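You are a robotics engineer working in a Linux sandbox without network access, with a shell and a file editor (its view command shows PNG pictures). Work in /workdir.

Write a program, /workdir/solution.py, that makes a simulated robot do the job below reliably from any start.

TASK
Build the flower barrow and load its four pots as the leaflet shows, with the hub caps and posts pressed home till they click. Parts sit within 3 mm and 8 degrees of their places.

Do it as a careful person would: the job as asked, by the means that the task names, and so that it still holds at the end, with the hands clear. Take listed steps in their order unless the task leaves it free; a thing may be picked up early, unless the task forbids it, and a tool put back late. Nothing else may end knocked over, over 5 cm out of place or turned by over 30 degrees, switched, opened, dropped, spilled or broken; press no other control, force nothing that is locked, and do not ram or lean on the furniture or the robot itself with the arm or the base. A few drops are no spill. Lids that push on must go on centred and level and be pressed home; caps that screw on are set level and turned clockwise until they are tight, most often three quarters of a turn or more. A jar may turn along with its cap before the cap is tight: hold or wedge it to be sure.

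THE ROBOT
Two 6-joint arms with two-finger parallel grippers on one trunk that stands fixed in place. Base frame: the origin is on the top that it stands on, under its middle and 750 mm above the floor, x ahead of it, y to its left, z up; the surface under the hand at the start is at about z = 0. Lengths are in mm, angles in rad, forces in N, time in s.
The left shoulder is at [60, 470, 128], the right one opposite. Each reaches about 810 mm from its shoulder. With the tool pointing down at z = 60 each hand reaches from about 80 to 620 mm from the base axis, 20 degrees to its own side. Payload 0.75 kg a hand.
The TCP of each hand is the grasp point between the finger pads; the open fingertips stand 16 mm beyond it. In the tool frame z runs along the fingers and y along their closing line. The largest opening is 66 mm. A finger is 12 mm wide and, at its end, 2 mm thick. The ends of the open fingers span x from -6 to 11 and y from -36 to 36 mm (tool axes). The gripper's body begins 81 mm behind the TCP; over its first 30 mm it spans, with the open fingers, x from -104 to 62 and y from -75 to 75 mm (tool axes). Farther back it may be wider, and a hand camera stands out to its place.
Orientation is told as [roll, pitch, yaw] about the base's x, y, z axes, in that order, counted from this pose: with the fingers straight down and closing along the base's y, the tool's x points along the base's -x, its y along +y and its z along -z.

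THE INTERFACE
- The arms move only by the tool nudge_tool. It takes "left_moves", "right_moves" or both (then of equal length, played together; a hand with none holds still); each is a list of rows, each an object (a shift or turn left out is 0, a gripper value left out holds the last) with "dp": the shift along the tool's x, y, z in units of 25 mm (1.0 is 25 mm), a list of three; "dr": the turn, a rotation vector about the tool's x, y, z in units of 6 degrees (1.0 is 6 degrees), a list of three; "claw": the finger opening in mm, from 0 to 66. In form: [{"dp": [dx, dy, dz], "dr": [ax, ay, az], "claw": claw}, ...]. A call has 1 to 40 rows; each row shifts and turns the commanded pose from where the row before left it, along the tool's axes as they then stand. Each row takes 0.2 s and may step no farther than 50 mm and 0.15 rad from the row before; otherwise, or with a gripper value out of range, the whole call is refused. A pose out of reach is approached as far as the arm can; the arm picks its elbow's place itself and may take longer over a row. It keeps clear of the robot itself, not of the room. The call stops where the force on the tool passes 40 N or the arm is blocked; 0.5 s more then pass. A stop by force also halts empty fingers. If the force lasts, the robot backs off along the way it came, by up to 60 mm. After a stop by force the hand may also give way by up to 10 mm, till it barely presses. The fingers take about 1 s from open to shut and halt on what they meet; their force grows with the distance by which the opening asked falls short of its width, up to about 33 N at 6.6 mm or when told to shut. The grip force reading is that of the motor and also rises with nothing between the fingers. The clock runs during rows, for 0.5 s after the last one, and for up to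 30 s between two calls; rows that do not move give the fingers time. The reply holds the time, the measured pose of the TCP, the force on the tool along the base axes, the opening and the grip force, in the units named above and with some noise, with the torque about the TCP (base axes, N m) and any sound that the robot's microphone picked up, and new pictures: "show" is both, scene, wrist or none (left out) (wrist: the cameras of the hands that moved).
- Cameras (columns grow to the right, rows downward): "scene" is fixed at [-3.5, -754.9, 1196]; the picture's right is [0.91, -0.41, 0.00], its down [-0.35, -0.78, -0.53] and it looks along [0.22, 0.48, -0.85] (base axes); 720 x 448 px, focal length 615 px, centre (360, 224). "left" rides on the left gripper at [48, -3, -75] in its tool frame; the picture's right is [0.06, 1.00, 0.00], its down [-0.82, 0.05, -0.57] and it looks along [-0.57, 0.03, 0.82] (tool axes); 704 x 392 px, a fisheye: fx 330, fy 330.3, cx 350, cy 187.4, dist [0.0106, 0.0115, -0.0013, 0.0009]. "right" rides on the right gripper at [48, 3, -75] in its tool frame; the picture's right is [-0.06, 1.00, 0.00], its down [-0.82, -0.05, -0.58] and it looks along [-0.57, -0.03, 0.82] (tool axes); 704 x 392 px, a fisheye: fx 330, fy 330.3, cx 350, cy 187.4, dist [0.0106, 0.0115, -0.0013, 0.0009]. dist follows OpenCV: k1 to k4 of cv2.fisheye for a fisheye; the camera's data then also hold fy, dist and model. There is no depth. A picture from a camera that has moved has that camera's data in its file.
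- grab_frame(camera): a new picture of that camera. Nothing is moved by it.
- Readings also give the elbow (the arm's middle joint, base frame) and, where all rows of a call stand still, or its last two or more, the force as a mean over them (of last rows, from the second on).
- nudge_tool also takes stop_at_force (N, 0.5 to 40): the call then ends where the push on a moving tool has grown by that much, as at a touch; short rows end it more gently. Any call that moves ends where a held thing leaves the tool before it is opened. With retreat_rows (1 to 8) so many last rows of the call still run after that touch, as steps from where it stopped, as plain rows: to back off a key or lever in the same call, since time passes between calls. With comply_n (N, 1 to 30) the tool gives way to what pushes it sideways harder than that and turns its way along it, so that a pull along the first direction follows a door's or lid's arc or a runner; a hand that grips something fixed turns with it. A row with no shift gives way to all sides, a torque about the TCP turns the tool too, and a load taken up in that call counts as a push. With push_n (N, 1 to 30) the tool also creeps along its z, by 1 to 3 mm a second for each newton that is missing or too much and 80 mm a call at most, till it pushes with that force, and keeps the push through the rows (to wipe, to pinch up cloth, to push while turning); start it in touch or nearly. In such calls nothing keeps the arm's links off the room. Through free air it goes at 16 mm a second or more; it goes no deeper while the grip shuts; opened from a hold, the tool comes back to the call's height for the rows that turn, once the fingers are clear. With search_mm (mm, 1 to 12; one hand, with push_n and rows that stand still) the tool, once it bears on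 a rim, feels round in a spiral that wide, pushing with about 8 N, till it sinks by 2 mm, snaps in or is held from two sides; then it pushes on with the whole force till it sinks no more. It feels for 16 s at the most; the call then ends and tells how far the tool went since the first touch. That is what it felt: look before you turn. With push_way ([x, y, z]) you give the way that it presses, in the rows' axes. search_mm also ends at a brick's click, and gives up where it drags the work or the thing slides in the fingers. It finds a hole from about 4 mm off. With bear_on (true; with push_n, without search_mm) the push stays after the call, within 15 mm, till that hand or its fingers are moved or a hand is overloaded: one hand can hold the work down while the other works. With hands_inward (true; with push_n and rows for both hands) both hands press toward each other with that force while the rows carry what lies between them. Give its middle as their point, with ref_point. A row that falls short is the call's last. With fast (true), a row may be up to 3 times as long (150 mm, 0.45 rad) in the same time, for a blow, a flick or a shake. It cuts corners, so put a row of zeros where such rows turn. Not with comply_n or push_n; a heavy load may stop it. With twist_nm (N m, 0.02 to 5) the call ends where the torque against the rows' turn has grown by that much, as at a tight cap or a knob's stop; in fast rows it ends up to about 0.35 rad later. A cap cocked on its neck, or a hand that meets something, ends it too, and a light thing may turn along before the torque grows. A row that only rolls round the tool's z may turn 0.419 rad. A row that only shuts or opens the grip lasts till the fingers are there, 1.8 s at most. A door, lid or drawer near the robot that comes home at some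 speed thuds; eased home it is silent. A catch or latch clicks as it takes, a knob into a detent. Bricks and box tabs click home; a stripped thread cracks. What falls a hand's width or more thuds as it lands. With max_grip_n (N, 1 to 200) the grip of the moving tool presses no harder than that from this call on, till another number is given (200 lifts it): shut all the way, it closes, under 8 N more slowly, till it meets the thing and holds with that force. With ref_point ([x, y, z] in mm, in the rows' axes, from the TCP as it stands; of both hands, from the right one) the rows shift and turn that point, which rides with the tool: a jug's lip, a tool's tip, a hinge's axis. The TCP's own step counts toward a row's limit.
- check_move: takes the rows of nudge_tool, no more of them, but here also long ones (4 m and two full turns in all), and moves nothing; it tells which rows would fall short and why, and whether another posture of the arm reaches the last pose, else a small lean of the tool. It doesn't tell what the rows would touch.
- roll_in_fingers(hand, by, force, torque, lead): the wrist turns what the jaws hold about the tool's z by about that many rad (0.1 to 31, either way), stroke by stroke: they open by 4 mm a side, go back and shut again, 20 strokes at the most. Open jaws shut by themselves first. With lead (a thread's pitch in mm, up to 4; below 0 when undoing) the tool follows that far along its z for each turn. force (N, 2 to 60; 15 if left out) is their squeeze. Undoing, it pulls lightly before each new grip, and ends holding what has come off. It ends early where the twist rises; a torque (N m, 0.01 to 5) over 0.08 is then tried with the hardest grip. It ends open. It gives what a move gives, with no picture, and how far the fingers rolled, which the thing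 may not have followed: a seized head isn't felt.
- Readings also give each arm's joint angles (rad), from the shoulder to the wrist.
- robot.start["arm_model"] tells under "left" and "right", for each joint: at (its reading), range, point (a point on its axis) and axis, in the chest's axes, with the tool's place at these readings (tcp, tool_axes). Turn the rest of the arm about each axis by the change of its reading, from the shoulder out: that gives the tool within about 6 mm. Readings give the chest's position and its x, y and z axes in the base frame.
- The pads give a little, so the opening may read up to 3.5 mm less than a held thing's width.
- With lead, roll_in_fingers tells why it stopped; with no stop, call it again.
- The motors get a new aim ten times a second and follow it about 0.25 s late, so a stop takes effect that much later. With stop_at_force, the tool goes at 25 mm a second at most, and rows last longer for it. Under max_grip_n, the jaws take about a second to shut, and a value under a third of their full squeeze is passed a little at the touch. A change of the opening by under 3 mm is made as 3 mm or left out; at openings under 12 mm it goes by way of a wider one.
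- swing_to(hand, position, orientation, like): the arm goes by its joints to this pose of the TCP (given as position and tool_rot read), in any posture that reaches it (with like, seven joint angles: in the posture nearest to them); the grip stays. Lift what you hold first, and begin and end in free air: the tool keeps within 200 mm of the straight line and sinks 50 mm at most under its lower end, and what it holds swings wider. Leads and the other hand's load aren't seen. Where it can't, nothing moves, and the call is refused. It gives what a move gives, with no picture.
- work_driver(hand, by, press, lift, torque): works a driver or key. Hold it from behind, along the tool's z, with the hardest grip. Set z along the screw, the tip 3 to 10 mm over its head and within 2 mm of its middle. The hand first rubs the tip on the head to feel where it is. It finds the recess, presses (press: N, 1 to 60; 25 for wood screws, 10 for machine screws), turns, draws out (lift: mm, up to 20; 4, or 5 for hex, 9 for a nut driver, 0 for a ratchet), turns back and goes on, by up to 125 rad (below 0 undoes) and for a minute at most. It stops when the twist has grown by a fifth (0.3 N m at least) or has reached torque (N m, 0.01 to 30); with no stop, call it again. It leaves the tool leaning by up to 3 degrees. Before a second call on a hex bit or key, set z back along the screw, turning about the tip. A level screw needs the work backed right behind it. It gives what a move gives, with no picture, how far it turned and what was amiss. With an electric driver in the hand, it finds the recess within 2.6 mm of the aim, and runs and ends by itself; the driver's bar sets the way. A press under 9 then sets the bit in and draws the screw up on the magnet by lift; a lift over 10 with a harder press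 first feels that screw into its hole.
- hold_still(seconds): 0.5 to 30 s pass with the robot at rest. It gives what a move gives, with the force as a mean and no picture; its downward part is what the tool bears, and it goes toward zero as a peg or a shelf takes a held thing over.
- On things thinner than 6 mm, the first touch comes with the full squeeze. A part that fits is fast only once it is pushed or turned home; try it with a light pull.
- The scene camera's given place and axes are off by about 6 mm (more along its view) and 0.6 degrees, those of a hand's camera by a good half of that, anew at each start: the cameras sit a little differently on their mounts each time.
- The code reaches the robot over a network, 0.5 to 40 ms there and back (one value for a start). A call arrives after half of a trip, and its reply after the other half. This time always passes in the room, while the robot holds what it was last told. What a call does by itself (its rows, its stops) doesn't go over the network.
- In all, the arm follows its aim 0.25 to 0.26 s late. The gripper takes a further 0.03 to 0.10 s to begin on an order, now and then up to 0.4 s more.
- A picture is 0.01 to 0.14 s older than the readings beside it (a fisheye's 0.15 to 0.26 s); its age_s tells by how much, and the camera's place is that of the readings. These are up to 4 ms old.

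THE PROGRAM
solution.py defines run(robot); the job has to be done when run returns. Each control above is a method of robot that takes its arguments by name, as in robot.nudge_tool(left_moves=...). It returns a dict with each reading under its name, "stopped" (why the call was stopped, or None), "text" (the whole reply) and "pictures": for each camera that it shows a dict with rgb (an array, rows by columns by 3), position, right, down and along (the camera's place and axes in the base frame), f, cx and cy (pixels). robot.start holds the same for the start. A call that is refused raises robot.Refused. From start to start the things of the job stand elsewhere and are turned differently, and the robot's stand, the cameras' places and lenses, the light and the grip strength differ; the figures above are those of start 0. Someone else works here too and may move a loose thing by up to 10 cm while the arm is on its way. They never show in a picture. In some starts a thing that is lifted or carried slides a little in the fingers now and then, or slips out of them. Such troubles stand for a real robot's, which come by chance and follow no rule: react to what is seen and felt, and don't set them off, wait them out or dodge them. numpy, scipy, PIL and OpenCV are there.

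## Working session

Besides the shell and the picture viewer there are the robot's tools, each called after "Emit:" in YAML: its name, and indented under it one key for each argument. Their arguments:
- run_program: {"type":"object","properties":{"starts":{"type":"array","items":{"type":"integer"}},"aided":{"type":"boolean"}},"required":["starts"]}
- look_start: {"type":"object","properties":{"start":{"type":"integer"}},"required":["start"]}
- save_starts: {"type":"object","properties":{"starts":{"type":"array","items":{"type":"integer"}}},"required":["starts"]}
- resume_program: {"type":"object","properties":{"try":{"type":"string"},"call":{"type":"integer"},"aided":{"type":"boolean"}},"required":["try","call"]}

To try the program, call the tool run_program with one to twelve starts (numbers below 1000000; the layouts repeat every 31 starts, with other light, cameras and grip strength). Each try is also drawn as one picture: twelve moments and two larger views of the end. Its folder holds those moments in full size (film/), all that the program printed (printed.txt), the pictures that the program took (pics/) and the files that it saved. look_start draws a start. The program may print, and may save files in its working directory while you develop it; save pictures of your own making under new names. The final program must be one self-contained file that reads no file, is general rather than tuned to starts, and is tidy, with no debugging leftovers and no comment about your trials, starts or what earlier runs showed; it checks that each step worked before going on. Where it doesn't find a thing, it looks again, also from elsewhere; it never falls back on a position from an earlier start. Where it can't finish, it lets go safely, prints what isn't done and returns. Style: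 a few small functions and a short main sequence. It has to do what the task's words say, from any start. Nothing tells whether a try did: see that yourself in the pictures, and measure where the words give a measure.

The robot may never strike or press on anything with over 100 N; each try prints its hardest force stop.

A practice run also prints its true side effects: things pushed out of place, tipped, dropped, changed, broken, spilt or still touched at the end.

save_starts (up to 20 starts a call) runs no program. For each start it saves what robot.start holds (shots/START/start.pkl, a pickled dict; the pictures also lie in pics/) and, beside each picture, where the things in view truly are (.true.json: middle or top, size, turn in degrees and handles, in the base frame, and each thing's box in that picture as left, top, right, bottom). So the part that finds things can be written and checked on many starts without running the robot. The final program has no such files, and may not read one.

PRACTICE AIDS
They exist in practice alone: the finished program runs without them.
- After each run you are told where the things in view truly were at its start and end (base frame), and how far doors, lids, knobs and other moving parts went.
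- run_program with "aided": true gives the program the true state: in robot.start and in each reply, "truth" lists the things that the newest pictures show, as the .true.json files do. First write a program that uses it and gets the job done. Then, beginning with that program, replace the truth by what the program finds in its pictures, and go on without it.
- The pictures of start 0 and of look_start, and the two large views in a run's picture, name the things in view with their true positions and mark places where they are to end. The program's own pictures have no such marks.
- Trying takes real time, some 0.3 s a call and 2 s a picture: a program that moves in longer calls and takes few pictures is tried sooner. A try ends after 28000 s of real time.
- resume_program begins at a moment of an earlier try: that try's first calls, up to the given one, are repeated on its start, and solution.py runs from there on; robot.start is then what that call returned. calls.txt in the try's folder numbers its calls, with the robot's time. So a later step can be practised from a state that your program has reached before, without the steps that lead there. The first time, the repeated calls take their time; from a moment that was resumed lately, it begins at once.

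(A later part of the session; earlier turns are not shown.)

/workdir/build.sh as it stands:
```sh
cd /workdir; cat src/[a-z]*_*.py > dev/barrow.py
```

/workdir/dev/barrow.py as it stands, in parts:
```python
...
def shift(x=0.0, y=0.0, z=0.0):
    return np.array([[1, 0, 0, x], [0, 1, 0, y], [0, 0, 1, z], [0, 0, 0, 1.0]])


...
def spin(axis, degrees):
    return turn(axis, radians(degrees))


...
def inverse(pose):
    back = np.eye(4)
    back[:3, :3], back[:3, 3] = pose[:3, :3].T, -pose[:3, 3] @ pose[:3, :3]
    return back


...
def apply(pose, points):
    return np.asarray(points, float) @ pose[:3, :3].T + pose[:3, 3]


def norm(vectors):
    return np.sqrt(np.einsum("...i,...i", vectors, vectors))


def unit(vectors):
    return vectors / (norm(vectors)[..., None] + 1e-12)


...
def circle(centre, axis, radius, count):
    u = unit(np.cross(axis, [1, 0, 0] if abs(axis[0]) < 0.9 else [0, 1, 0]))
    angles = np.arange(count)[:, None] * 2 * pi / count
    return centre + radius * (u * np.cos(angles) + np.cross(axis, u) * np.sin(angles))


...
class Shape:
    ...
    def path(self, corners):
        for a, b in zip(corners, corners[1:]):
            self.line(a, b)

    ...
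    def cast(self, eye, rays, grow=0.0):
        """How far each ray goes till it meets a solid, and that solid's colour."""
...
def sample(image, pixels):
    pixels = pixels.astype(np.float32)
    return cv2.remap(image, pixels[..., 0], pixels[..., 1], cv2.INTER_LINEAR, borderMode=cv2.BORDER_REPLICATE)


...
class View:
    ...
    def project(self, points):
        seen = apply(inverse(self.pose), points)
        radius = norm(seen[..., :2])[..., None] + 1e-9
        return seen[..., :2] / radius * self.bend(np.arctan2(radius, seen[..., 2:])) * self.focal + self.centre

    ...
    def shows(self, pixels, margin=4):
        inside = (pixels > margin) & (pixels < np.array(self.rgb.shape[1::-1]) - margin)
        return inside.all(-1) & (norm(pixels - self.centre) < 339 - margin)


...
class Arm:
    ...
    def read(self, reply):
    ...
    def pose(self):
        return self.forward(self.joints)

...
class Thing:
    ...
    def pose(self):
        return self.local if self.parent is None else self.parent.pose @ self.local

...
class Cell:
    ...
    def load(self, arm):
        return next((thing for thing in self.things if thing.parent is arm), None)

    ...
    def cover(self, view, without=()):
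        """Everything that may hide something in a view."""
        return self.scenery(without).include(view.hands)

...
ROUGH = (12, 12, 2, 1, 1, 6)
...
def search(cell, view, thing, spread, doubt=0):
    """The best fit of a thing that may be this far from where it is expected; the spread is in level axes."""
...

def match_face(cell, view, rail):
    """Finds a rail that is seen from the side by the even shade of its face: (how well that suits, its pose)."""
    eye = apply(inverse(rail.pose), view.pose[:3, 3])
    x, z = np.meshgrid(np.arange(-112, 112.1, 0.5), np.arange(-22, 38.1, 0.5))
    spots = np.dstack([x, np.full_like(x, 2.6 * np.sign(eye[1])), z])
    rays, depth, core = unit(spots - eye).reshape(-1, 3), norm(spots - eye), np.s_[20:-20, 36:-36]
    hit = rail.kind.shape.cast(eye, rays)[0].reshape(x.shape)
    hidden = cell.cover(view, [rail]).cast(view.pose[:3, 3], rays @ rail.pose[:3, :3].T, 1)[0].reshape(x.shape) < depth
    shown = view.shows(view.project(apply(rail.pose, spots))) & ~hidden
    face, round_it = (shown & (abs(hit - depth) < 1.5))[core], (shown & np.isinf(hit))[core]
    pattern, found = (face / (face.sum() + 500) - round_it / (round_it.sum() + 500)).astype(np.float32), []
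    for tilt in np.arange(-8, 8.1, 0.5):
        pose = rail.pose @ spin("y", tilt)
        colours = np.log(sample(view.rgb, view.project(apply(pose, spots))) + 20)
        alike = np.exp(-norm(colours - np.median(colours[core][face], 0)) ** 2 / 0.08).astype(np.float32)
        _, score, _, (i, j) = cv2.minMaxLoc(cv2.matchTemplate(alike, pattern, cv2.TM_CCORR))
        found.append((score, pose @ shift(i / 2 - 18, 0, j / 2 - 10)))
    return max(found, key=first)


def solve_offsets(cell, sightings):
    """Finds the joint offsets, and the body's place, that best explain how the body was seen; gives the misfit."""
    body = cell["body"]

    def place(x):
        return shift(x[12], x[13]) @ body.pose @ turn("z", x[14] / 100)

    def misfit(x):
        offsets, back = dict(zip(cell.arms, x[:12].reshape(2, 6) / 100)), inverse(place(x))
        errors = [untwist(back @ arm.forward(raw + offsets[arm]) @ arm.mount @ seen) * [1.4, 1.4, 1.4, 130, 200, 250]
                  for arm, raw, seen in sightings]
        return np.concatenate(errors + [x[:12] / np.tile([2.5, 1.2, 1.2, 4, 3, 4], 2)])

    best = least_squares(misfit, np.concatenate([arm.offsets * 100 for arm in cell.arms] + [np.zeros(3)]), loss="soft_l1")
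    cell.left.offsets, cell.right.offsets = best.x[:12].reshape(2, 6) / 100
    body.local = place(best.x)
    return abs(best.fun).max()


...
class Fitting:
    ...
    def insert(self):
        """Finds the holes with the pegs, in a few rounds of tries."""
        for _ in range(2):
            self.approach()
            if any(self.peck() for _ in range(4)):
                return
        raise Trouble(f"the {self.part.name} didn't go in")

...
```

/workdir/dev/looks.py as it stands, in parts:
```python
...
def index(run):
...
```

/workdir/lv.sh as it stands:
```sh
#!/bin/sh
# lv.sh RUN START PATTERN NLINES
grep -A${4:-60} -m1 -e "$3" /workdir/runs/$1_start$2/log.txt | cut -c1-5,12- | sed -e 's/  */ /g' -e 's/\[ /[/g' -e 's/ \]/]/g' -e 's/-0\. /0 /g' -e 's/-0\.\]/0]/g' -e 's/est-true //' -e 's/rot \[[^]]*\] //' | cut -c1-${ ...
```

```bash
cd /workdir; sh build.sh; cat dev/t9.py; cat dev/looks.py; cd dev; timeout 500 python t9.py | cut -c1-170 | head -40
```

```text
import looks,wrap,numpy as np,time
from barrow import *
from multiprocessing import Pool
def one(e):
    s,n,job,st=e; cell,arm,view,d=looks.load('022',s,n,job); b=cell['body']; p=cell[job]
    f=search(cell,view,b,ROUGH,10); view.pose=b.pose@inverse(f.pose)@view.pose
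    tb=[x for x in d['truth'] if 'barrow body' in x['name']][0]; eb=apply(b.pose,(21,0,27))-tb['centre']
    tr=min([x for x in d['truth'] if 'picket' in x['name']],key=lambda x:norm(x['centre']-p.pose[:3,3]))
    t=time.process_time(); q,P=match_face(cell,view,p); t=time.process_time()-t
    er=lambda P:(apply(P,(0,0,8.2))-tr['centre']-eb)@p.pose[:3,:3]
    return '%2s %3d e0 %s -> %.2f %s tilt %.1f/%s side %.2f'%(s,n,er(p.pose),q,er(P),np.degrees(np.arcsin(abs(P[2,0]))),tr['tilt'],abs(unit(apply(inverse(P),view.pose[:3,3]))[1]))+' %.1fs'%t
L=[e for e in looks.index('022') if e[2] in('rail 1','rail 2') and 'witness' in e[3]]; L=[e for e in L if e[0]!='15']+[e for e in L if e[0]=='15'][::5]
with Pool(2) as p: print('\n'.join(p.map(one,L)))
"""index of the saved looks of a run: (start, n, job index, context stack, arm)"""
import os; os.environ['OMP_NUM_THREADS']='1'; os.environ['OPENBLAS_NUM_THREADS']='1'
import glob,re,pk,barrow as B
def index(run):
    out=[]
    for d in sorted(glob.glob(f'/workdir/runs/{run}_start*')):
        s=d.split('start')[-1]; job=None; stack={}
        for l in open(d+'/log.txt'):
            m=re.match(r' *\d+ +[\d.]+ ( *)(.*)',l)
            if not m: continue
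            depth,txt=len(m[1])//2,m[2]
            if txt.startswith('=== JOB'): job=txt[8:].split(' real')[0]
            elif txt.startswith('LOOK'): out.append((s,int(txt.split()[1][1:]),job,[stack.get(k,'') for k in range(depth)]))
            elif txt: stack[depth]=txt.split()[0]
    return out
def load(run,s,n,job):
    cell,arm,view,d=pk.load(pk.path(run,s,n)); names=[j.name for j in B.JOBS]
    cell.done=B.JOBS[:names.index(job)] if job else []
    return cell,arm,view,d
 1  83 e0 [-4.2  0.5  3.2] -> 0.63 [-1.3  0.5  1. ] tilt 0.3/0 side 0.73 0.4s
 1  98 e0 [ 0.3 -0.5  0.9] -> 0.44 [ 4.6 -0.5  0.4] tilt 0.7/0 side 0.78 0.3s
13  82 e0 [-1.9  1.1 -4.8] -> 0.50 [-1.   1.1 -0.3] tilt 0.6/1 side 0.78 0.3s
13  89 e0 [0.9 0.9 2.8] -> 0.55 [-0.6  0.9  0.8] tilt 0.9/1 side 0.76 0.4s
13 102 e0 [-3.6  1.2  2.4] -> 0.42 [2.2 1.2 0.6] tilt 2.5/2 side 0.76 0.3s
17  85 e0 [ 2.8  0.8 -5.3] -> 0.48 [0.9 0.8 0.2] tilt 0.2/0 side 0.82 0.3s
17  92 e0 [-2.8  0.1  1.6] -> 0.45 [ 4.7  0.1 -0.4] tilt 0.4/0 side 0.76 0.3s
17 102 e0 [-4.7 -0.3 -3.2] -> 0.54 [ 0.4 -0.3  0.8] tilt 0.1/1 side 0.66 0.3s
18  83 e0 [-4.2  1.4 -3.2] -> 0.46 [1.6 1.4 1.2] tilt 1.1/1 side 0.78 0.3s
18 101 e0 [ 4.  -0.5 -1.6] -> 0.47 [ 1.1 -0.5  0.5] tilt 0.6/1 side 0.72 0.3s
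 2  90 e0 [3.9 0.3 2.9] -> 0.48 [0.6 0.3 0.7] tilt 0.0/0 side 0.80 0.3s
 2 110 e0 [16.2 -0.4 -3.9] -> 0.37 [-0.1 -0.4 -1.4] tilt 0.8/1 side 0.72 0.4s
 2 124 e0 [-5.3 -0.6 -3.5] -> 0.61 [-0.6 -0.6 -0.6] tilt 1.1/2 side 0.67 0.3s
 2 136 e0 [-0.2  0.1  2.4] -> 0.02 [10.1  0.1 14. ] tilt 8.5/3 side 0.83 0.3s
20  93 e0 [-2.1 -0.5 -4.4] -> 0.39 [-0.7 -0.5  1.1] tilt 0.0/0 side 0.76 0.3s
20 112 e0 [-0.7  0.9  1.5] -> 0.56 [-1.9  0.9  0.5] tilt 0.2/0 side 0.74 0.4s
22  97 e0 [-3.7  0.5  3. ] -> 0.56 [-0.4  0.5  0.4] tilt 0.2/0 side 0.79 0.3s
22 110 e0 [-0.6 -0.6  1.6] -> 0.44 [ 3.8 -0.6  0.2] tilt 0.5/1 side 0.73 0.3s
23  95 e0 [ 2.4  0.3 -4.7] -> 0.47 [-1.6  0.3  0.3] tilt 0.8/1 side 0.77 0.3s
23 110 e0 [ 2.7 -0.   7. ] -> 0.52 [ 1.4 -0.   0.2] tilt 7.2/7 side 0.63 0.3s
 5  92 e0 [ 0.3  0.7 -2.5] -> 0.08 [-14.3   0.7 -14.6] tilt 6.3/0 side 0.79 0.3s
 5 102 e0 [ 1.  -0.1 -2.4] -> 0.15 [-14.1  -0.1 -14.5] tilt 6.7/1 side 0.75 0.3s
 5 125 e0 [ 0.4 -0.3 -2.3] -> 0.41 [-1.4 -0.3  1.6] tilt 0.2/0 side 0.64 0.3s
 5 139 e0 [3.  0.8 0.4] -> 0.36 [3.9 0.8 1.4] tilt 2.7/3 side 0.68 0.3s
 7  84 e0 [2.5 0.  1.9] -> 0.61 [-0.2  0.   0.3] tilt 0.4/0 side 0.79 0.3s
 7  94 e0 [3.6 0.3 4.6] -> 0.47 [1.8 0.3 0.2] tilt 2.4/2 side 0.78 0.3s
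 7 104 e0 [ 7.6 -0.3 -1.8] -> 0.55 [ 2.7 -0.3  0.6] tilt 0.5/1 side 0.79 0.3s
 7 119 e0 [3.  0.6 0.8] -> 0.51 [1.2 0.6 0.3] tilt 0.3/1 side 0.80 0.3s
 9  86 e0 [0.  0.6 5.4] -> 0.49 [-0.3  0.6 -0. ] tilt 0.1/0 side 0.77 0.4s
 9 101 e0 [-4.1 -0.1 -2.2] -> 0.37 [-7.2 -0.1  0.4] tilt 1.3/2 side 0.78 0.3s
15 105 e0 [13.9 -0.1  2.2] -> 0.73 [ 0.3 -0.1  2.6] tilt 4.2/4 side 0.52 0.4s
15 161 e0 [22.4 -0.4  4.3] -> 0.50 [ 8.  -0.4  0.8] tilt 0.6/3 side 0.77 0.4s
15 228 e0 [14.  -0.2  0. ] -> 0.21 [ 4.4 -0.2 -1.9] tilt 4.1/3 side 0.75 0.4s
```

```bash
cd /workdir/dev; cat > t16.py <<'E'
import looks,wrap,numpy as np,sys,cv2
from barrow import *
rows=[]
for a in sys.argv[1:]:
    s,n=a.split(':'); n=int(n); job=[e for e in looks.index('022') if e[0]==s and e[1]==n][0][2]
    cell,arm,view,d=looks.load('022',s,n,job); b=cell['body']; p=cell[job]
    f=search(cell,view,b,ROUGH,10); view.pose=b.pose@inverse(f.pose)@view.pose
    q,P=match_face(cell,view,p)
    eye=apply(inverse(P),view.pose[:3,3])
    x,z=np.meshgrid(np.arange(-112,112.1,0.2),np.arange(30,-14,-0.2))
    spots=np.dstack([x,np.full_like(x,2.6*np.sign(eye[1])),z])
    img=sample(view.rgb,view.project(apply(P,spots))).astype(np.uint8)[...,::-1].copy()
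    for pt in p.kind.shape.points:
        if pt[1]*eye[1]>0: cv2.circle(img,(int((pt[0]+112)*5),int((30-pt[2])*5)),1,(0,0,255),-1)
    cv2.putText(img,a+' %.2f d %.0f'%(q,norm(eye)),(5,15),0,0.5,(0,255,255))
    rows.append(img)
cv2.imwrite('../v/a.png',np.vstack(rows))
E
python t16.py 1:98 17:92 22:110 9:101 5:92 7:84
```

```text
(no output)
```

View /workdir/v/a.png

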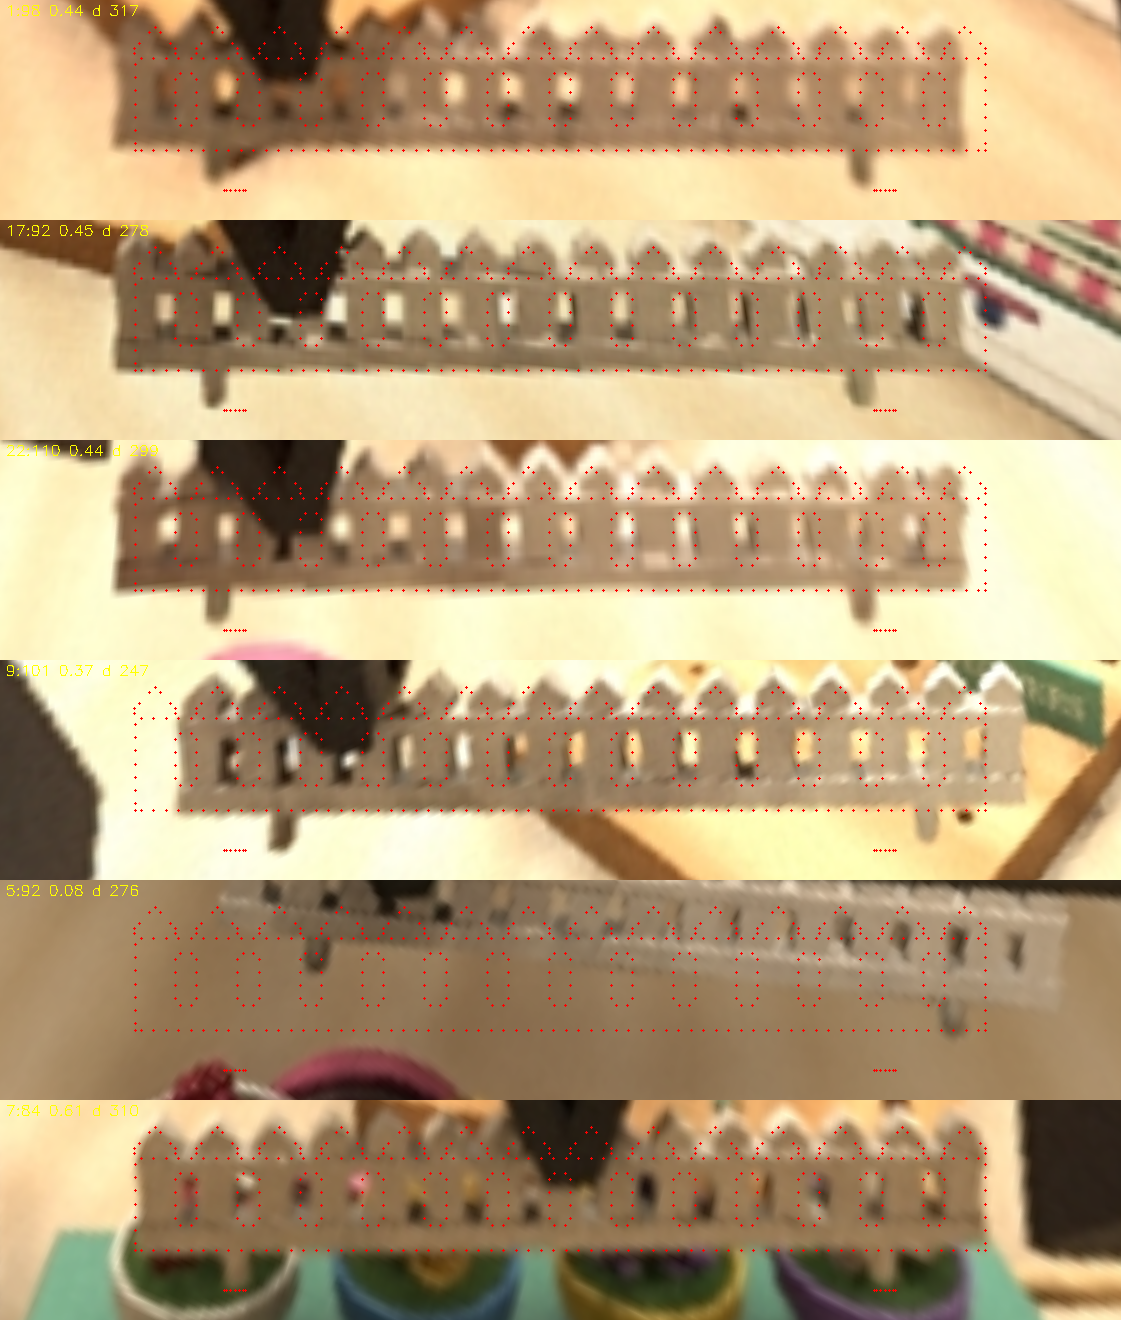

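```bash
cd /workdir; cat dev/ed.py; python - <<'E'
import sys; sys.path.insert(0,'dev')
import re
p='src/fa_seeing.py'; s=open(p).read()
a=s.index('def match_face'); b=s.index('def solve_offsets')
new='''def slopes_of(image):
    """How steeply an image changes along its rows and along its columns."""
    return np.dstack([norm(np.atleast_3d(cv2.Sobel(image, cv2.CV_32F, *way))) for way in ((1, 0), (0, 1))])


def match_face(cell, view, rail):
    """Finds a rail that is seen from the side by its even face and sharp outline: (how well that suits, its pose)."""
    eye = apply(inverse(rail.pose), view.pose[:3, 3])
    x, z = np.meshgrid(np.arange(-112, 112.1, 0.5), np.arange(-22, 38.1, 0.5))
    spots = np.dstack([x, np.full_like(x, 2.6 * np.sign(eye[1])), z])
    rays, depth = unit(spots - eye).reshape(-1, 3), norm(spots - eye)
    hit = rail.kind.shape.cast(eye, rays)[0].reshape(x.shape)
    hidden = cell.cover(view, [rail]).cast(view.pose[:3, 3], rays @ rail.pose[:3, :3].T, 1)[0].reshape(x.shape) < depth
    shown = (view.shows(view.project(apply(rail.pose, spots))) & ~hidden)[..., None]
    face, whole = (cv2.GaussianBlur(np.float32(mask), (0, 0), PAR[0]) for mask in (abs(hit - depth) < 2.5, np.isfinite(hit)))
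    outline, even = (slopes_of(face) * PAR[3] + slopes_of(whole)) * shown, (face > 0.95)[..., None] * shown
    outline *= np.where((z < 3) | (abs(x) > 83), PAR[4], 1)[..., None]
    pattern, found = np.float32(outline / (outline.sum((0, 1)) + 300) - PAR[2] * even / (even.sum() + 300))[20:-20, 36:-36], []
    for tilt in np.arange(-8, 8.1, 0.5):
        pose = rail.pose @ spin("y", tilt)
        edges = np.tanh(slopes_of(np.log(sample(view.rgb, view.project(apply(pose, spots))) + 20)) / PAR[1])
        _, score, _, (i, j) = cv2.minMaxLoc(cv2.matchTemplate(edges, pattern, cv2.TM_CCORR))
        found.append((score, pose @ shift(i / 2 - 18, 0, j / 2 - 10)))
    return max(found, key=first)


PAR = [1.2, 0.6, 1, 0.5, 2]


'''
open(p,'w').write(s[:a]+new+s[b:])
E
sh build.sh; cd dev; cat > t9.py <<'E'
import looks,wrap,numpy as np,time,sys,barrow as B
from barrow import *
from multiprocessing import Pool
PS=eval(sys.argv[1])
def one(e):
    s,n,job,st=e; cell,arm,view,d=looks.load('022',s,n,job); b=cell['body']; p=cell[job]
    f=search(cell,view,b,ROUGH,10); view.pose=b.pose@inverse(f.pose)@view.pose
    tb=[x for x in d['truth'] if 'barrow body' in x['name']][0]; eb=apply(b.pose,(21,0,27))-tb['centre']
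    tr=min([x for x in d['truth'] if 'picket' in x['name']],key=lambda x:norm(x['centre']-p.pose[:3,3]))
    er=lambda P:(apply(P,(0,0,8.2))-tr['centre']-eb)@p.pose[:3,:3]
    out='%2s %3d'%(s,n); E=[]
    for B.PAR in PS:
        q,P=match_face(cell,view,p); e=er(P); t=np.degrees(np.arcsin(abs(P[2,0])))-tr['tilt']
        out+=' | %.2f %5.1f %4.1f %4.1f'%(q,e[0],e[2],t); E.append(np.minimum(abs(np.array([e[0],e[2],t])),5))
    return out,E
L=[e for e in looks.index('022') if e[2] in('rail 1','rail 2') and 'witness' in e[3]]; L=[e for e in L if e[0]!='15']+[e for e in L if e[0]=='15'][::5]
with Pool(2) as p: R=p.map(one,L)
if len(sys.argv)>2: print('\n'.join(r[0] for r in R))
for P,e in zip(PS,np.mean([r[1] for r in R],0)): print(P,'%.2f %.2f %.2f'%tuple(e))
E
timeout 550 python t9.py "[[1.2,0.6,1,0.5,2],[1.2,0.3,1,0.5,2],[1.2,0.6,0.5,0.5,2],[1.2,0.6,1,0,2],[1.2,0.6,1,0.5,1]]" v | cut -c1-170 | head -40
```

```text
def P(f): return f if f.startswith('/') else '/workdir/'+f if '.' in f else '/workdir/src/'+f+'.py'
def sub(f,a,b,n=1):
    f=P(f); s=open(f).read(); assert a in s,(f,a); open(f,'w').write(s.replace(a,b,n))
def between(f,a,b,new):
    f=P(f); s=open(f).read(); i=s.index(a); j=s.index(b,i+1) if b else len(s); open(f,'w').write(s[:i]+new+s[j:])
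 1  83 | 0.60  -0.4  0.5  0.2 | 0.55  -0.4  0.5  0.2 | 0.93  -0.4  0.5  0.2 | 0.58  -0.3  0.5  0.3 | 0.49  -0.4  0.5  0.2
 1  98 | 0.55   0.2  0.9  0.2 | 0.44   0.2  0.9  0.2 | 0.92   0.2  0.9  0.2 | 0.54   0.2  0.9  0.2 | 0.42   0.2  0.9  0.2
13  82 | 0.57  -0.0 -0.3 -0.4 | 0.49  -0.0 -0.3 -0.4 | 0.93  -0.1 -0.3  0.1 | 0.56  -0.0 -0.3 -0.4 | 0.46  -0.1 -0.3  0.1
13  89 | 0.48  -0.1  0.8 -0.6 | 0.36  -0.1  0.8 -0.6 | 0.90  -0.1  0.8 -0.6 | 0.46  -0.1  0.8 -0.6 | 0.35  -0.1  0.8 -0.6
13 102 | 0.56   0.3  0.7  1.0 | 0.42   0.3  0.7  1.0 | 0.99   0.3  0.7  1.0 | 0.55   0.3  0.7  1.0 | 0.45   0.8  0.7  1.0
17  85 | 0.60   0.4 -0.3  0.2 | 0.52   0.4 -0.3  0.2 | 0.95   0.4 -0.3  0.2 | 0.59   0.5 -0.3  0.7 | 0.49   0.9  0.2  0.2
17  92 | 0.51   0.7 -0.1  0.4 | 0.41   1.2 -0.1  0.4 | 0.92   0.7 -0.1  0.4 | 0.48   0.7 -0.1  0.4 | 0.39   0.7 -0.1  0.4
17 102 | 0.45  -0.1  0.8 -0.9 | 0.33   0.4  0.8 -0.9 | 0.87  -0.1  0.8 -0.9 | 0.43  -0.1  0.8 -0.9 | 0.33  -0.1  0.8 -0.9
18  83 | 0.23   1.0  2.1  0.1 | 0.15   1.0  2.1  0.1 | 0.68   1.0  2.1  0.1 | 0.20   1.0  2.1  0.1 | 0.14   1.0  2.1  0.1
18 101 | 0.60   1.1 -0.0 -0.4 | 0.50   1.1 -0.0 -0.4 | 0.96   1.1 -0.0 -0.4 | 0.59   1.1 -0.0 -0.4 | 0.49   1.1  0.5 -0.4
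 2  90 | 0.56   0.6  0.7  0.0 | 0.45   0.6  0.7  0.0 | 0.96   0.6  0.7  0.0 | 0.54   0.6  0.7  0.0 | 0.46   0.6  0.7  0.0
 2 110 | 0.58  -0.5 -1.2 -0.7 | 0.49  -0.6 -1.4 -0.2 | 0.97  -0.5 -1.2 -0.7 | 0.58  -0.6 -1.4 -0.2 | 0.47  -1.0 -1.2 -0.7
 2 124 | 0.60  -0.6 -0.6 -0.9 | 0.50  -0.1 -0.6 -0.9 | 0.96  -0.6 -0.6 -0.9 | 0.60  -0.6 -0.6 -0.9 | 0.50  -0.1 -0.6 -0.9
 2 136 | 0.23  -9.3  0.5  0.0 | 0.24  -9.3  0.5  0.0 | 0.50   0.1 -0.1  0.0 | 0.22  -9.3  0.5  0.0 | 0.22  -8.8  0.4  0.0
20  93 | 0.50  -0.7  1.1  0.0 | 0.39  -0.7  1.1  0.0 | 0.91  -0.7  1.1  0.0 | 0.48  -0.7  1.1  0.0 | 0.38  -0.2  1.1  0.0
20 112 | 0.58  -1.0  0.5  0.7 | 0.54  -1.0  0.5  0.7 | 0.93  -1.0  0.5  0.7 | 0.56  -1.4  0.0  0.7 | 0.50  -1.5  0.5  0.7
22  97 | 0.53   0.6  0.4  0.2 | 0.47   0.6  0.4  0.2 | 0.88   0.6  0.4  0.2 | 0.51   0.6  0.4  0.2 | 0.43   0.6  0.4  0.2
22 110 | 0.57  -0.2  0.6 -0.5 | 0.43  -0.2  0.6 -0.5 | 0.95  -0.2  0.6 -0.5 | 0.55  -0.2  0.6 -0.5 | 0.43  -0.2  0.6 -0.5
23  95 | 0.57   0.9  0.3 -0.2 | 0.49   0.9  0.3 -0.2 | 0.96   0.9  0.3 -0.2 | 0.55   0.9  0.3 -0.2 | 0.46   0.9  0.3 -0.2
23 110 | 0.45   0.9  0.7  0.2 | 0.30   0.9  0.7  0.2 | 0.85   0.9  0.7  0.2 | 0.41   0.9  0.7  0.2 | 0.30   0.9  0.7  0.2
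 5  92 | 0.21   0.3  0.0  0.8 | 0.22   0.3  0.0  0.8 | 0.56   0.3  0.0  0.8 | 0.17   0.4 -0.5  0.3 | 0.21   0.4 -0.5  0.3
 5 102 | 0.17   1.2  0.6 -0.3 | 0.19   1.2  0.6 -0.3 | 0.52   1.2  0.6 -0.3 | 0.14   1.2  0.6 -0.3 | 0.14   1.2  0.6 -0.3
 5 125 | 0.65  -0.9  1.7  0.2 | 0.52  -0.9  1.7  0.2 | 0.99  -0.9  1.7  0.2 | 0.65  -0.9  1.7  0.2 | 0.51  -0.9  1.7  0.2
 5 139 | 0.65  -0.5  1.4  0.2 | 0.51  -0.5  1.4  0.2 | 1.00  -0.5  0.9  0.2 | 0.66  -0.5  1.4  0.2 | 0.53  -0.5  1.4  0.2
 7  84 | 0.61   0.2  0.3  0.1 | 0.54   0.2  0.3  0.1 | 0.96   0.2  0.3  0.1 | 0.60   0.2  0.3  0.1 | 0.50   0.2  0.3  0.1
 7  94 | 0.54   0.8  0.3  0.4 | 0.44   0.8  0.3  0.4 | 0.95   0.3  0.3  0.4 | 0.53   0.8  0.3  0.4 | 0.43   0.8  0.3  0.4
 7 104 | 0.58   1.7  0.5 -0.5 | 0.48   1.7  0.5 -0.5 | 0.94   1.7  0.5 -0.5 | 0.57   1.7  0.5 -0.5 | 0.46   1.7  0.5 -0.5
 7 119 | 0.55   0.6  0.3 -0.2 | 0.44   0.6  0.3 -0.2 | 0.95   0.6  0.3 -0.2 | 0.54   0.6  0.3 -0.2 | 0.44   1.1  0.3 -0.2
 9  86 | 0.57   0.2 -0.1  0.1 | 0.51   0.2 -0.1  0.1 | 0.93   0.2 -0.1  0.1 | 0.55   0.2 -0.1  0.1 | 0.46   0.2 -0.1  0.1
 9 101 | 0.52   1.2  0.6 -1.2 | 0.44   1.2  0.6 -1.2 | 0.90   1.2  0.6 -1.2 | 0.50   1.2  0.6 -1.2 | 0.43   1.2  0.6 -1.2
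15 105 | 0.60   0.5  2.3 -0.8 | 0.57  -0.2  3.1  0.2 | 0.80   0.5  1.8 -0.8 | 0.59   0.5  2.3 -0.8 | 0.43   0.4  2.7 -0.3
15 161 | 0.57   4.5  0.9 -2.4 | 0.54  17.6  0.5 -1.9 | 0.88   4.5  0.9 -2.4 | 0.58   4.5  0.9 -2.4 | 0.50   7.6  1.0 -1.9
15 228 | 0.30  -1.2 -0.3  0.1 | 0.38  -1.2 -0.3  0.1 | 0.59  -0.7 -0.3  0.1 | 0.29  -0.7 -0.3  0.1 | 0.30  17.8 -1.1  0.1
[1.2, 0.6, 1, 0.5, 2] 0.88 0.68 0.45
[1.2, 0.3, 1, 0.5, 2] 0.89 0.70 0.41
[1.2, 0.6, 0.5, 0.5, 2] 0.70 0.64 0.45
[1.2, 0.6, 1, 0, 2] 0.88 0.68 0.44
[1.2, 0.6, 1, 0.5, 1] 1.06 0.74 0.40
```

```bash
cd /workdir; for d in runs/022_start*; do echo $d $(grep -A1 "^END\|^EXC" $d/printed.txt | tr '\n' ' ' | cut -c1-200); done; ./lv.sh 022 20 "JOB awning" 75 190
```

```text
runs/022_start1 END | jobs 12 failed ['awning', 'sign'] calls 722 looks 170 t 1519 real 1406 cpu 59 pecks WWCCWBYPRRPP
runs/022_start13 EXC Trouble("the awning can't be found") | jobs 12 failed ['awning'] calls 826 looks 215 t 1848 real 1574 cpu 81 pecks WWCCWBYPRrrrrRPP
runs/022_start15 EXC KeyboardInterrupt('call limit') | jobs 8 failed ['rail 1'] calls 1401 looks 274 t 2638 real 2660 cpu 133 pecks WWCCWBYPrrrrrrrrrrrrrrrrrrrrrrrrrrrrrrrrrrrrrrrrrrrrrrrrrrrrrrrr
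runs/022_start17 END | jobs 12 failed ['awning', 'sign'] calls 791 looks 173 t 1602 real 1513 cpu 59 pecks WWCCWBYPRrrrrRPP
runs/022_start18 END | jobs 12 failed ['awning', 'sign'] calls 745 looks 166 t 1584 real 1486 cpu 65 pecks WWCCWBYPrRRPPA
runs/022_start2 END | jobs 12 failed ['awning', 'sign'] calls 947 looks 228 t 2065 real 1833 cpu 92 pecks WWCCWBYPRrrrrRRPP
runs/022_start20 END | jobs 14 failed [] calls 673 looks 155 t 1472 real 1333 cpu 53 pecks WWcCCWBYPRRPPAS
runs/022_start22 END | jobs 12 failed ['awning', 'sign'] calls 787 looks 179 t 1721 real 1577 cpu 66 pecks WWCcCWBYPRRPP
runs/022_start23 END | jobs 12 failed ['awning', 'sign'] calls 1045 looks 288 t 2363 real 1932 cpu 113 pecks WwwWCCWBYPRRPpP
runs/022_start5 END | jobs 13 failed ['awning'] calls 955 looks 218 t 2001 real 1809 cpu 69 pecks WWCCWBYPrrrrRRRPPS
runs/022_start7 END | jobs 13 failed ['awning'] calls 767 looks 174 t 1632 real 1533 cpu 54 pecks WWCCWBYPRrrrrrrrrRPPS
runs/022_start9 END | jobs 12 failed ['awning', 'sign'] calls 735 looks 169 t 1604 real 1510 cpu 75 pecks WWCcCWBYPRRPP
 608 === JOB awning real 1215s cpu 51s
 608 do_job awning
 609 move l 14 to [246.5 420. 279.] err [-0.6 0.4 1.3] F [2. -1. 1.3] w 17.5 
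 609 take_hold right awning [7.7 0. 17.6] 59
 610 claw r 66 -> 65.5 F [-0.4 -0.3 0.2]
 611 move r 9 to [345.8 -393. 76.6] err [1.4 -0.2 0.8] F [0. 0. 2.1] w 65.5 
 612 LOOK #139 right
 612 search awning q 0.89 n 470 moved [0.4 -0.1 -0.1 0.1 0 -0.2] [[3.7 1.3 -0.6] yaw -0.2 tilt 0.1/0]
 613 move r 4 to [345.6 -394.8 30.3] err [0.2 -0.5 0.3] F [-0.3 0.1 1.7] w 65.5 
 614 move r 2 to [345.7 -389.7 8.9] err [-1.3 0.9 0.1] F [-0.1 0.5 1.1] w 65.5 
 615 claw r 0 -> 58.6 F [-1.4 -1.2 5.7]
 616 move r 4 to [344.1 -388.5 22.8] err [-0.2 -0.7 -2.8] F [0.1 -0.6 -3.3] w 58.6 
 617 move r 3 to [343.9 -389.2 45.] err [-0.8 -0.7 -2.1] F [-1.5 -1.1 -3.3] w 58.6 
 617 approach
 619 move r 25 to [245.8 -33.1 209.9] err [-0.7 0 -1.9] F [-0.7 -3.6 -2.4] w 58.6 
 620 LOOK #140 right
 620 sight_load awning q 0.81 n 285 moved [0.1 -0.1 0.1 -0.2 0. 0.1] [[1.8 1.1 0.8] yaw 0.8 tilt 0.4/0]
 620 search body q 0.76 n 19 moved [0.3 -0.1 -0.1 0 0. -0.5] [[1.1 0.8 -0.1] yaw 0.4 tilt 0.0/0]
 621 move r 7 to [244.3 41.8 196.8] err [-0.8 0.5 -2.5] F [-0.7 -7.6 -3.4] w 58.6 
 621 -> approach None offsets [0.7 -0.8 39.2] [0.7 -0.3 37.9]
 621 peck
 622 move r 2 to [244.3 41.8 177.8] err [0 0.2 -3.4] F [1.5 7.7 2.2] w 58.6 
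 623 move r 1 to [244.3 41.8 174.3] err [-0.5 0 -1.4] F [1.5 8.5 0.] w 58.6 
 624 move r 1 to [244.3 41.8 171.3] err [1.1 0.1 1.2] F [-0.2 1.4 -0.9] w 58.6 
 624 look
 625 LOOK #141 right
 625 sight_load awning q 0.84 n 295 moved [0.1 0.1 -0.1 0.2 -0.1 0] [[1.1 1. 1.] yaw 0.1 tilt 0.3/0]
 625 search body q 0.00 n 0 moved [0. 0. 0. 0 0. 0.] [[1.1 0.8 -0.1] yaw 0.4 tilt 0.0/0]
 625 search body q 0.00 n 0 moved [0. 0. 0. 0 0. 0.] [[1.1 0.8 -0.1] yaw 0.4 tilt 0.0/0]
 625 -> look None offsets [-1. -0.6 16.2] [-1. 0.3 16.9]
 626 move r 1 to [244.4 41.8 169.4] err [-1.2 0.2 -0.5] F [2. 6.5 1.] w 58.6 
 627 move r 1 to [244.4 41.8 169.4] err [0.6 -0.4 -0.8] F [2.1 7.7 1.1] w 58.6 
 628 move r 5 to [244.4 41.8 164.9] err [-0.2 -0.6 -7.] F [1.2 0.8 1.4] w 58.6 push [0. 0. -7.]
 628 offsets [0.2 0.7 2.9] [0.2 0.5 1.1] mateF [1.1 -0.1 1.3]
 628 look
 629 LOOK #142 right
 629 sight_load awning q 0.85 n 296 moved [-0.1 0 0 0. 0.1 0] [[0.9 1.2 0.2] yaw 0.4 tilt 0.8/1]
 629 search body q 0.00 n 0 moved [0. 0. 0. 0 0. 0.] [[1.1 0.8 -0.1] yaw 0.4 tilt 0.0/0]
 629 search body q 0.00 n 0 moved [0. 0. 0. 0 0. 0.] [[1.1 0.8 -0.1] yaw 0.4 tilt 0.0/0]
 629 -> look None offsets [0.1 0.8 2.2] [0.1 0.6 1.2]
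 629 -> peck True offsets [0.1 0.8 2.2] [0.1 0.6 1.2]
 629 push_home
 630 PUSH r 4 moved [0.1 0 -0.1] F [0. -2.7 3.3]
 630 offsets [0. 0.6 2.1] [0. 0.8 1.1] mateF [0.1 -0.1 0.2]
 630 look
 631 LOOK #143 right
 631 sight_load awning q 0.86 n 298 moved [0. 0 0. 0 0.1 0.] [[0.9 1.1 0.1] yaw 0.3 tilt 0.9/1]
 631 search body q 0.00 n 0 moved [0. 0. 0. 0 0. 0.] [[1.1 0.8 -0.1] yaw 0.4 tilt 0.0/0]
 631 search body q 0.00 n 0 moved [0. 0. 0. 0 0. 0.] [[1.1 0.8 -0.1] yaw 0.4 tilt 0.0/0]
 631 -> look None offsets [0.1 0.6 2.1] [0.1 0.8 1.2]
 632 PUSH r 7 moved [0.2 0.2 -0.1] F [-1.4 1.4 8.5]
 632 offsets [0 0.7 2.2] [0 0.5 0.9] mateF [1. 0.1 0.3]
 632 look
 633 LOOK #144 right
 633 sight_load awning q 0.84 n 296 moved [-0.1 0. 0 0. 0.1 0] [[1.1 1.3 0] yaw 0.4 tilt 0.6/0]
 633 search body q 0.00 n 0 moved [0. 0. 0. 0 0. 0.] [[1.1 0.8 -0.1] yaw 0.4 tilt 0.0/0]
 633 search body q 0.00 n 0 moved [0. 0. 0. 0 0. 0.] [[1.1 0.8 -0.1] yaw 0.4 tilt 0.0/0]
 633 -> look None offsets [-0.1 0.7 2.] [-0.1 0.5 1.]
 634 PUSH r 10 moved [0.1 0.3 0.] F [0.6 3. 13.8]
 634 offsets [-0.2 0.4 2.1] [-0.2 0.1 1.] mateF [0.4 -0.6 0.]
 634 look
 635 LOOK #145 right
 635 sight_load awning q 0.84 n 292 moved [0.1 0. 0. 0. 0. 0.] [[1.1 0.6 0.] yaw 0.5 tilt 0.5/0]
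 635 search body q 0.00 n 0 moved [0. 0. 0. 0 0. 0.] [[1.1 0.8 -0.1] yaw 0.4 tilt 0.0/0]
 635 search body q 0.00 n 0 moved [0. 0. 0. 0 0. 0.] [[1.1 0.8 -0.1] yaw 0.4 tilt 0.0/0]
 635 -> look None offsets [-0.1 0.4 2.] [-0.1 0.1 1.1]
 635 -> push_home None offsets [-0.1 0.4 2.] [-0.1 0.1 1.1]
 636 relax r moved [0.1 0. 0.] F [-0.2 -1.3 -1.7] 
 636 withdraw right 65.6
 637 claw r 65.6 -> 66.0 F [-0.4 -2.4 -1.]
 638 move r 5 to [239. 41.5 181.6] err [0. -0.9 -1.3] F [-0.9 -5.8 -2.] w 66.0 
 639 move r 4 to [229.9 40.7 218.4] err [-1. -0.4 0] F [-0.7 -7.6 -3.4] w 66.0 
 639 seated right
 640 LOOK #146 right
 640 search body q 0.00 n 0 moved [0. 0. 0. 0 0. 0.] [[1.1 0.8 -0.1] yaw 0.4 tilt 0.0/0]
 640 look_at awning
```

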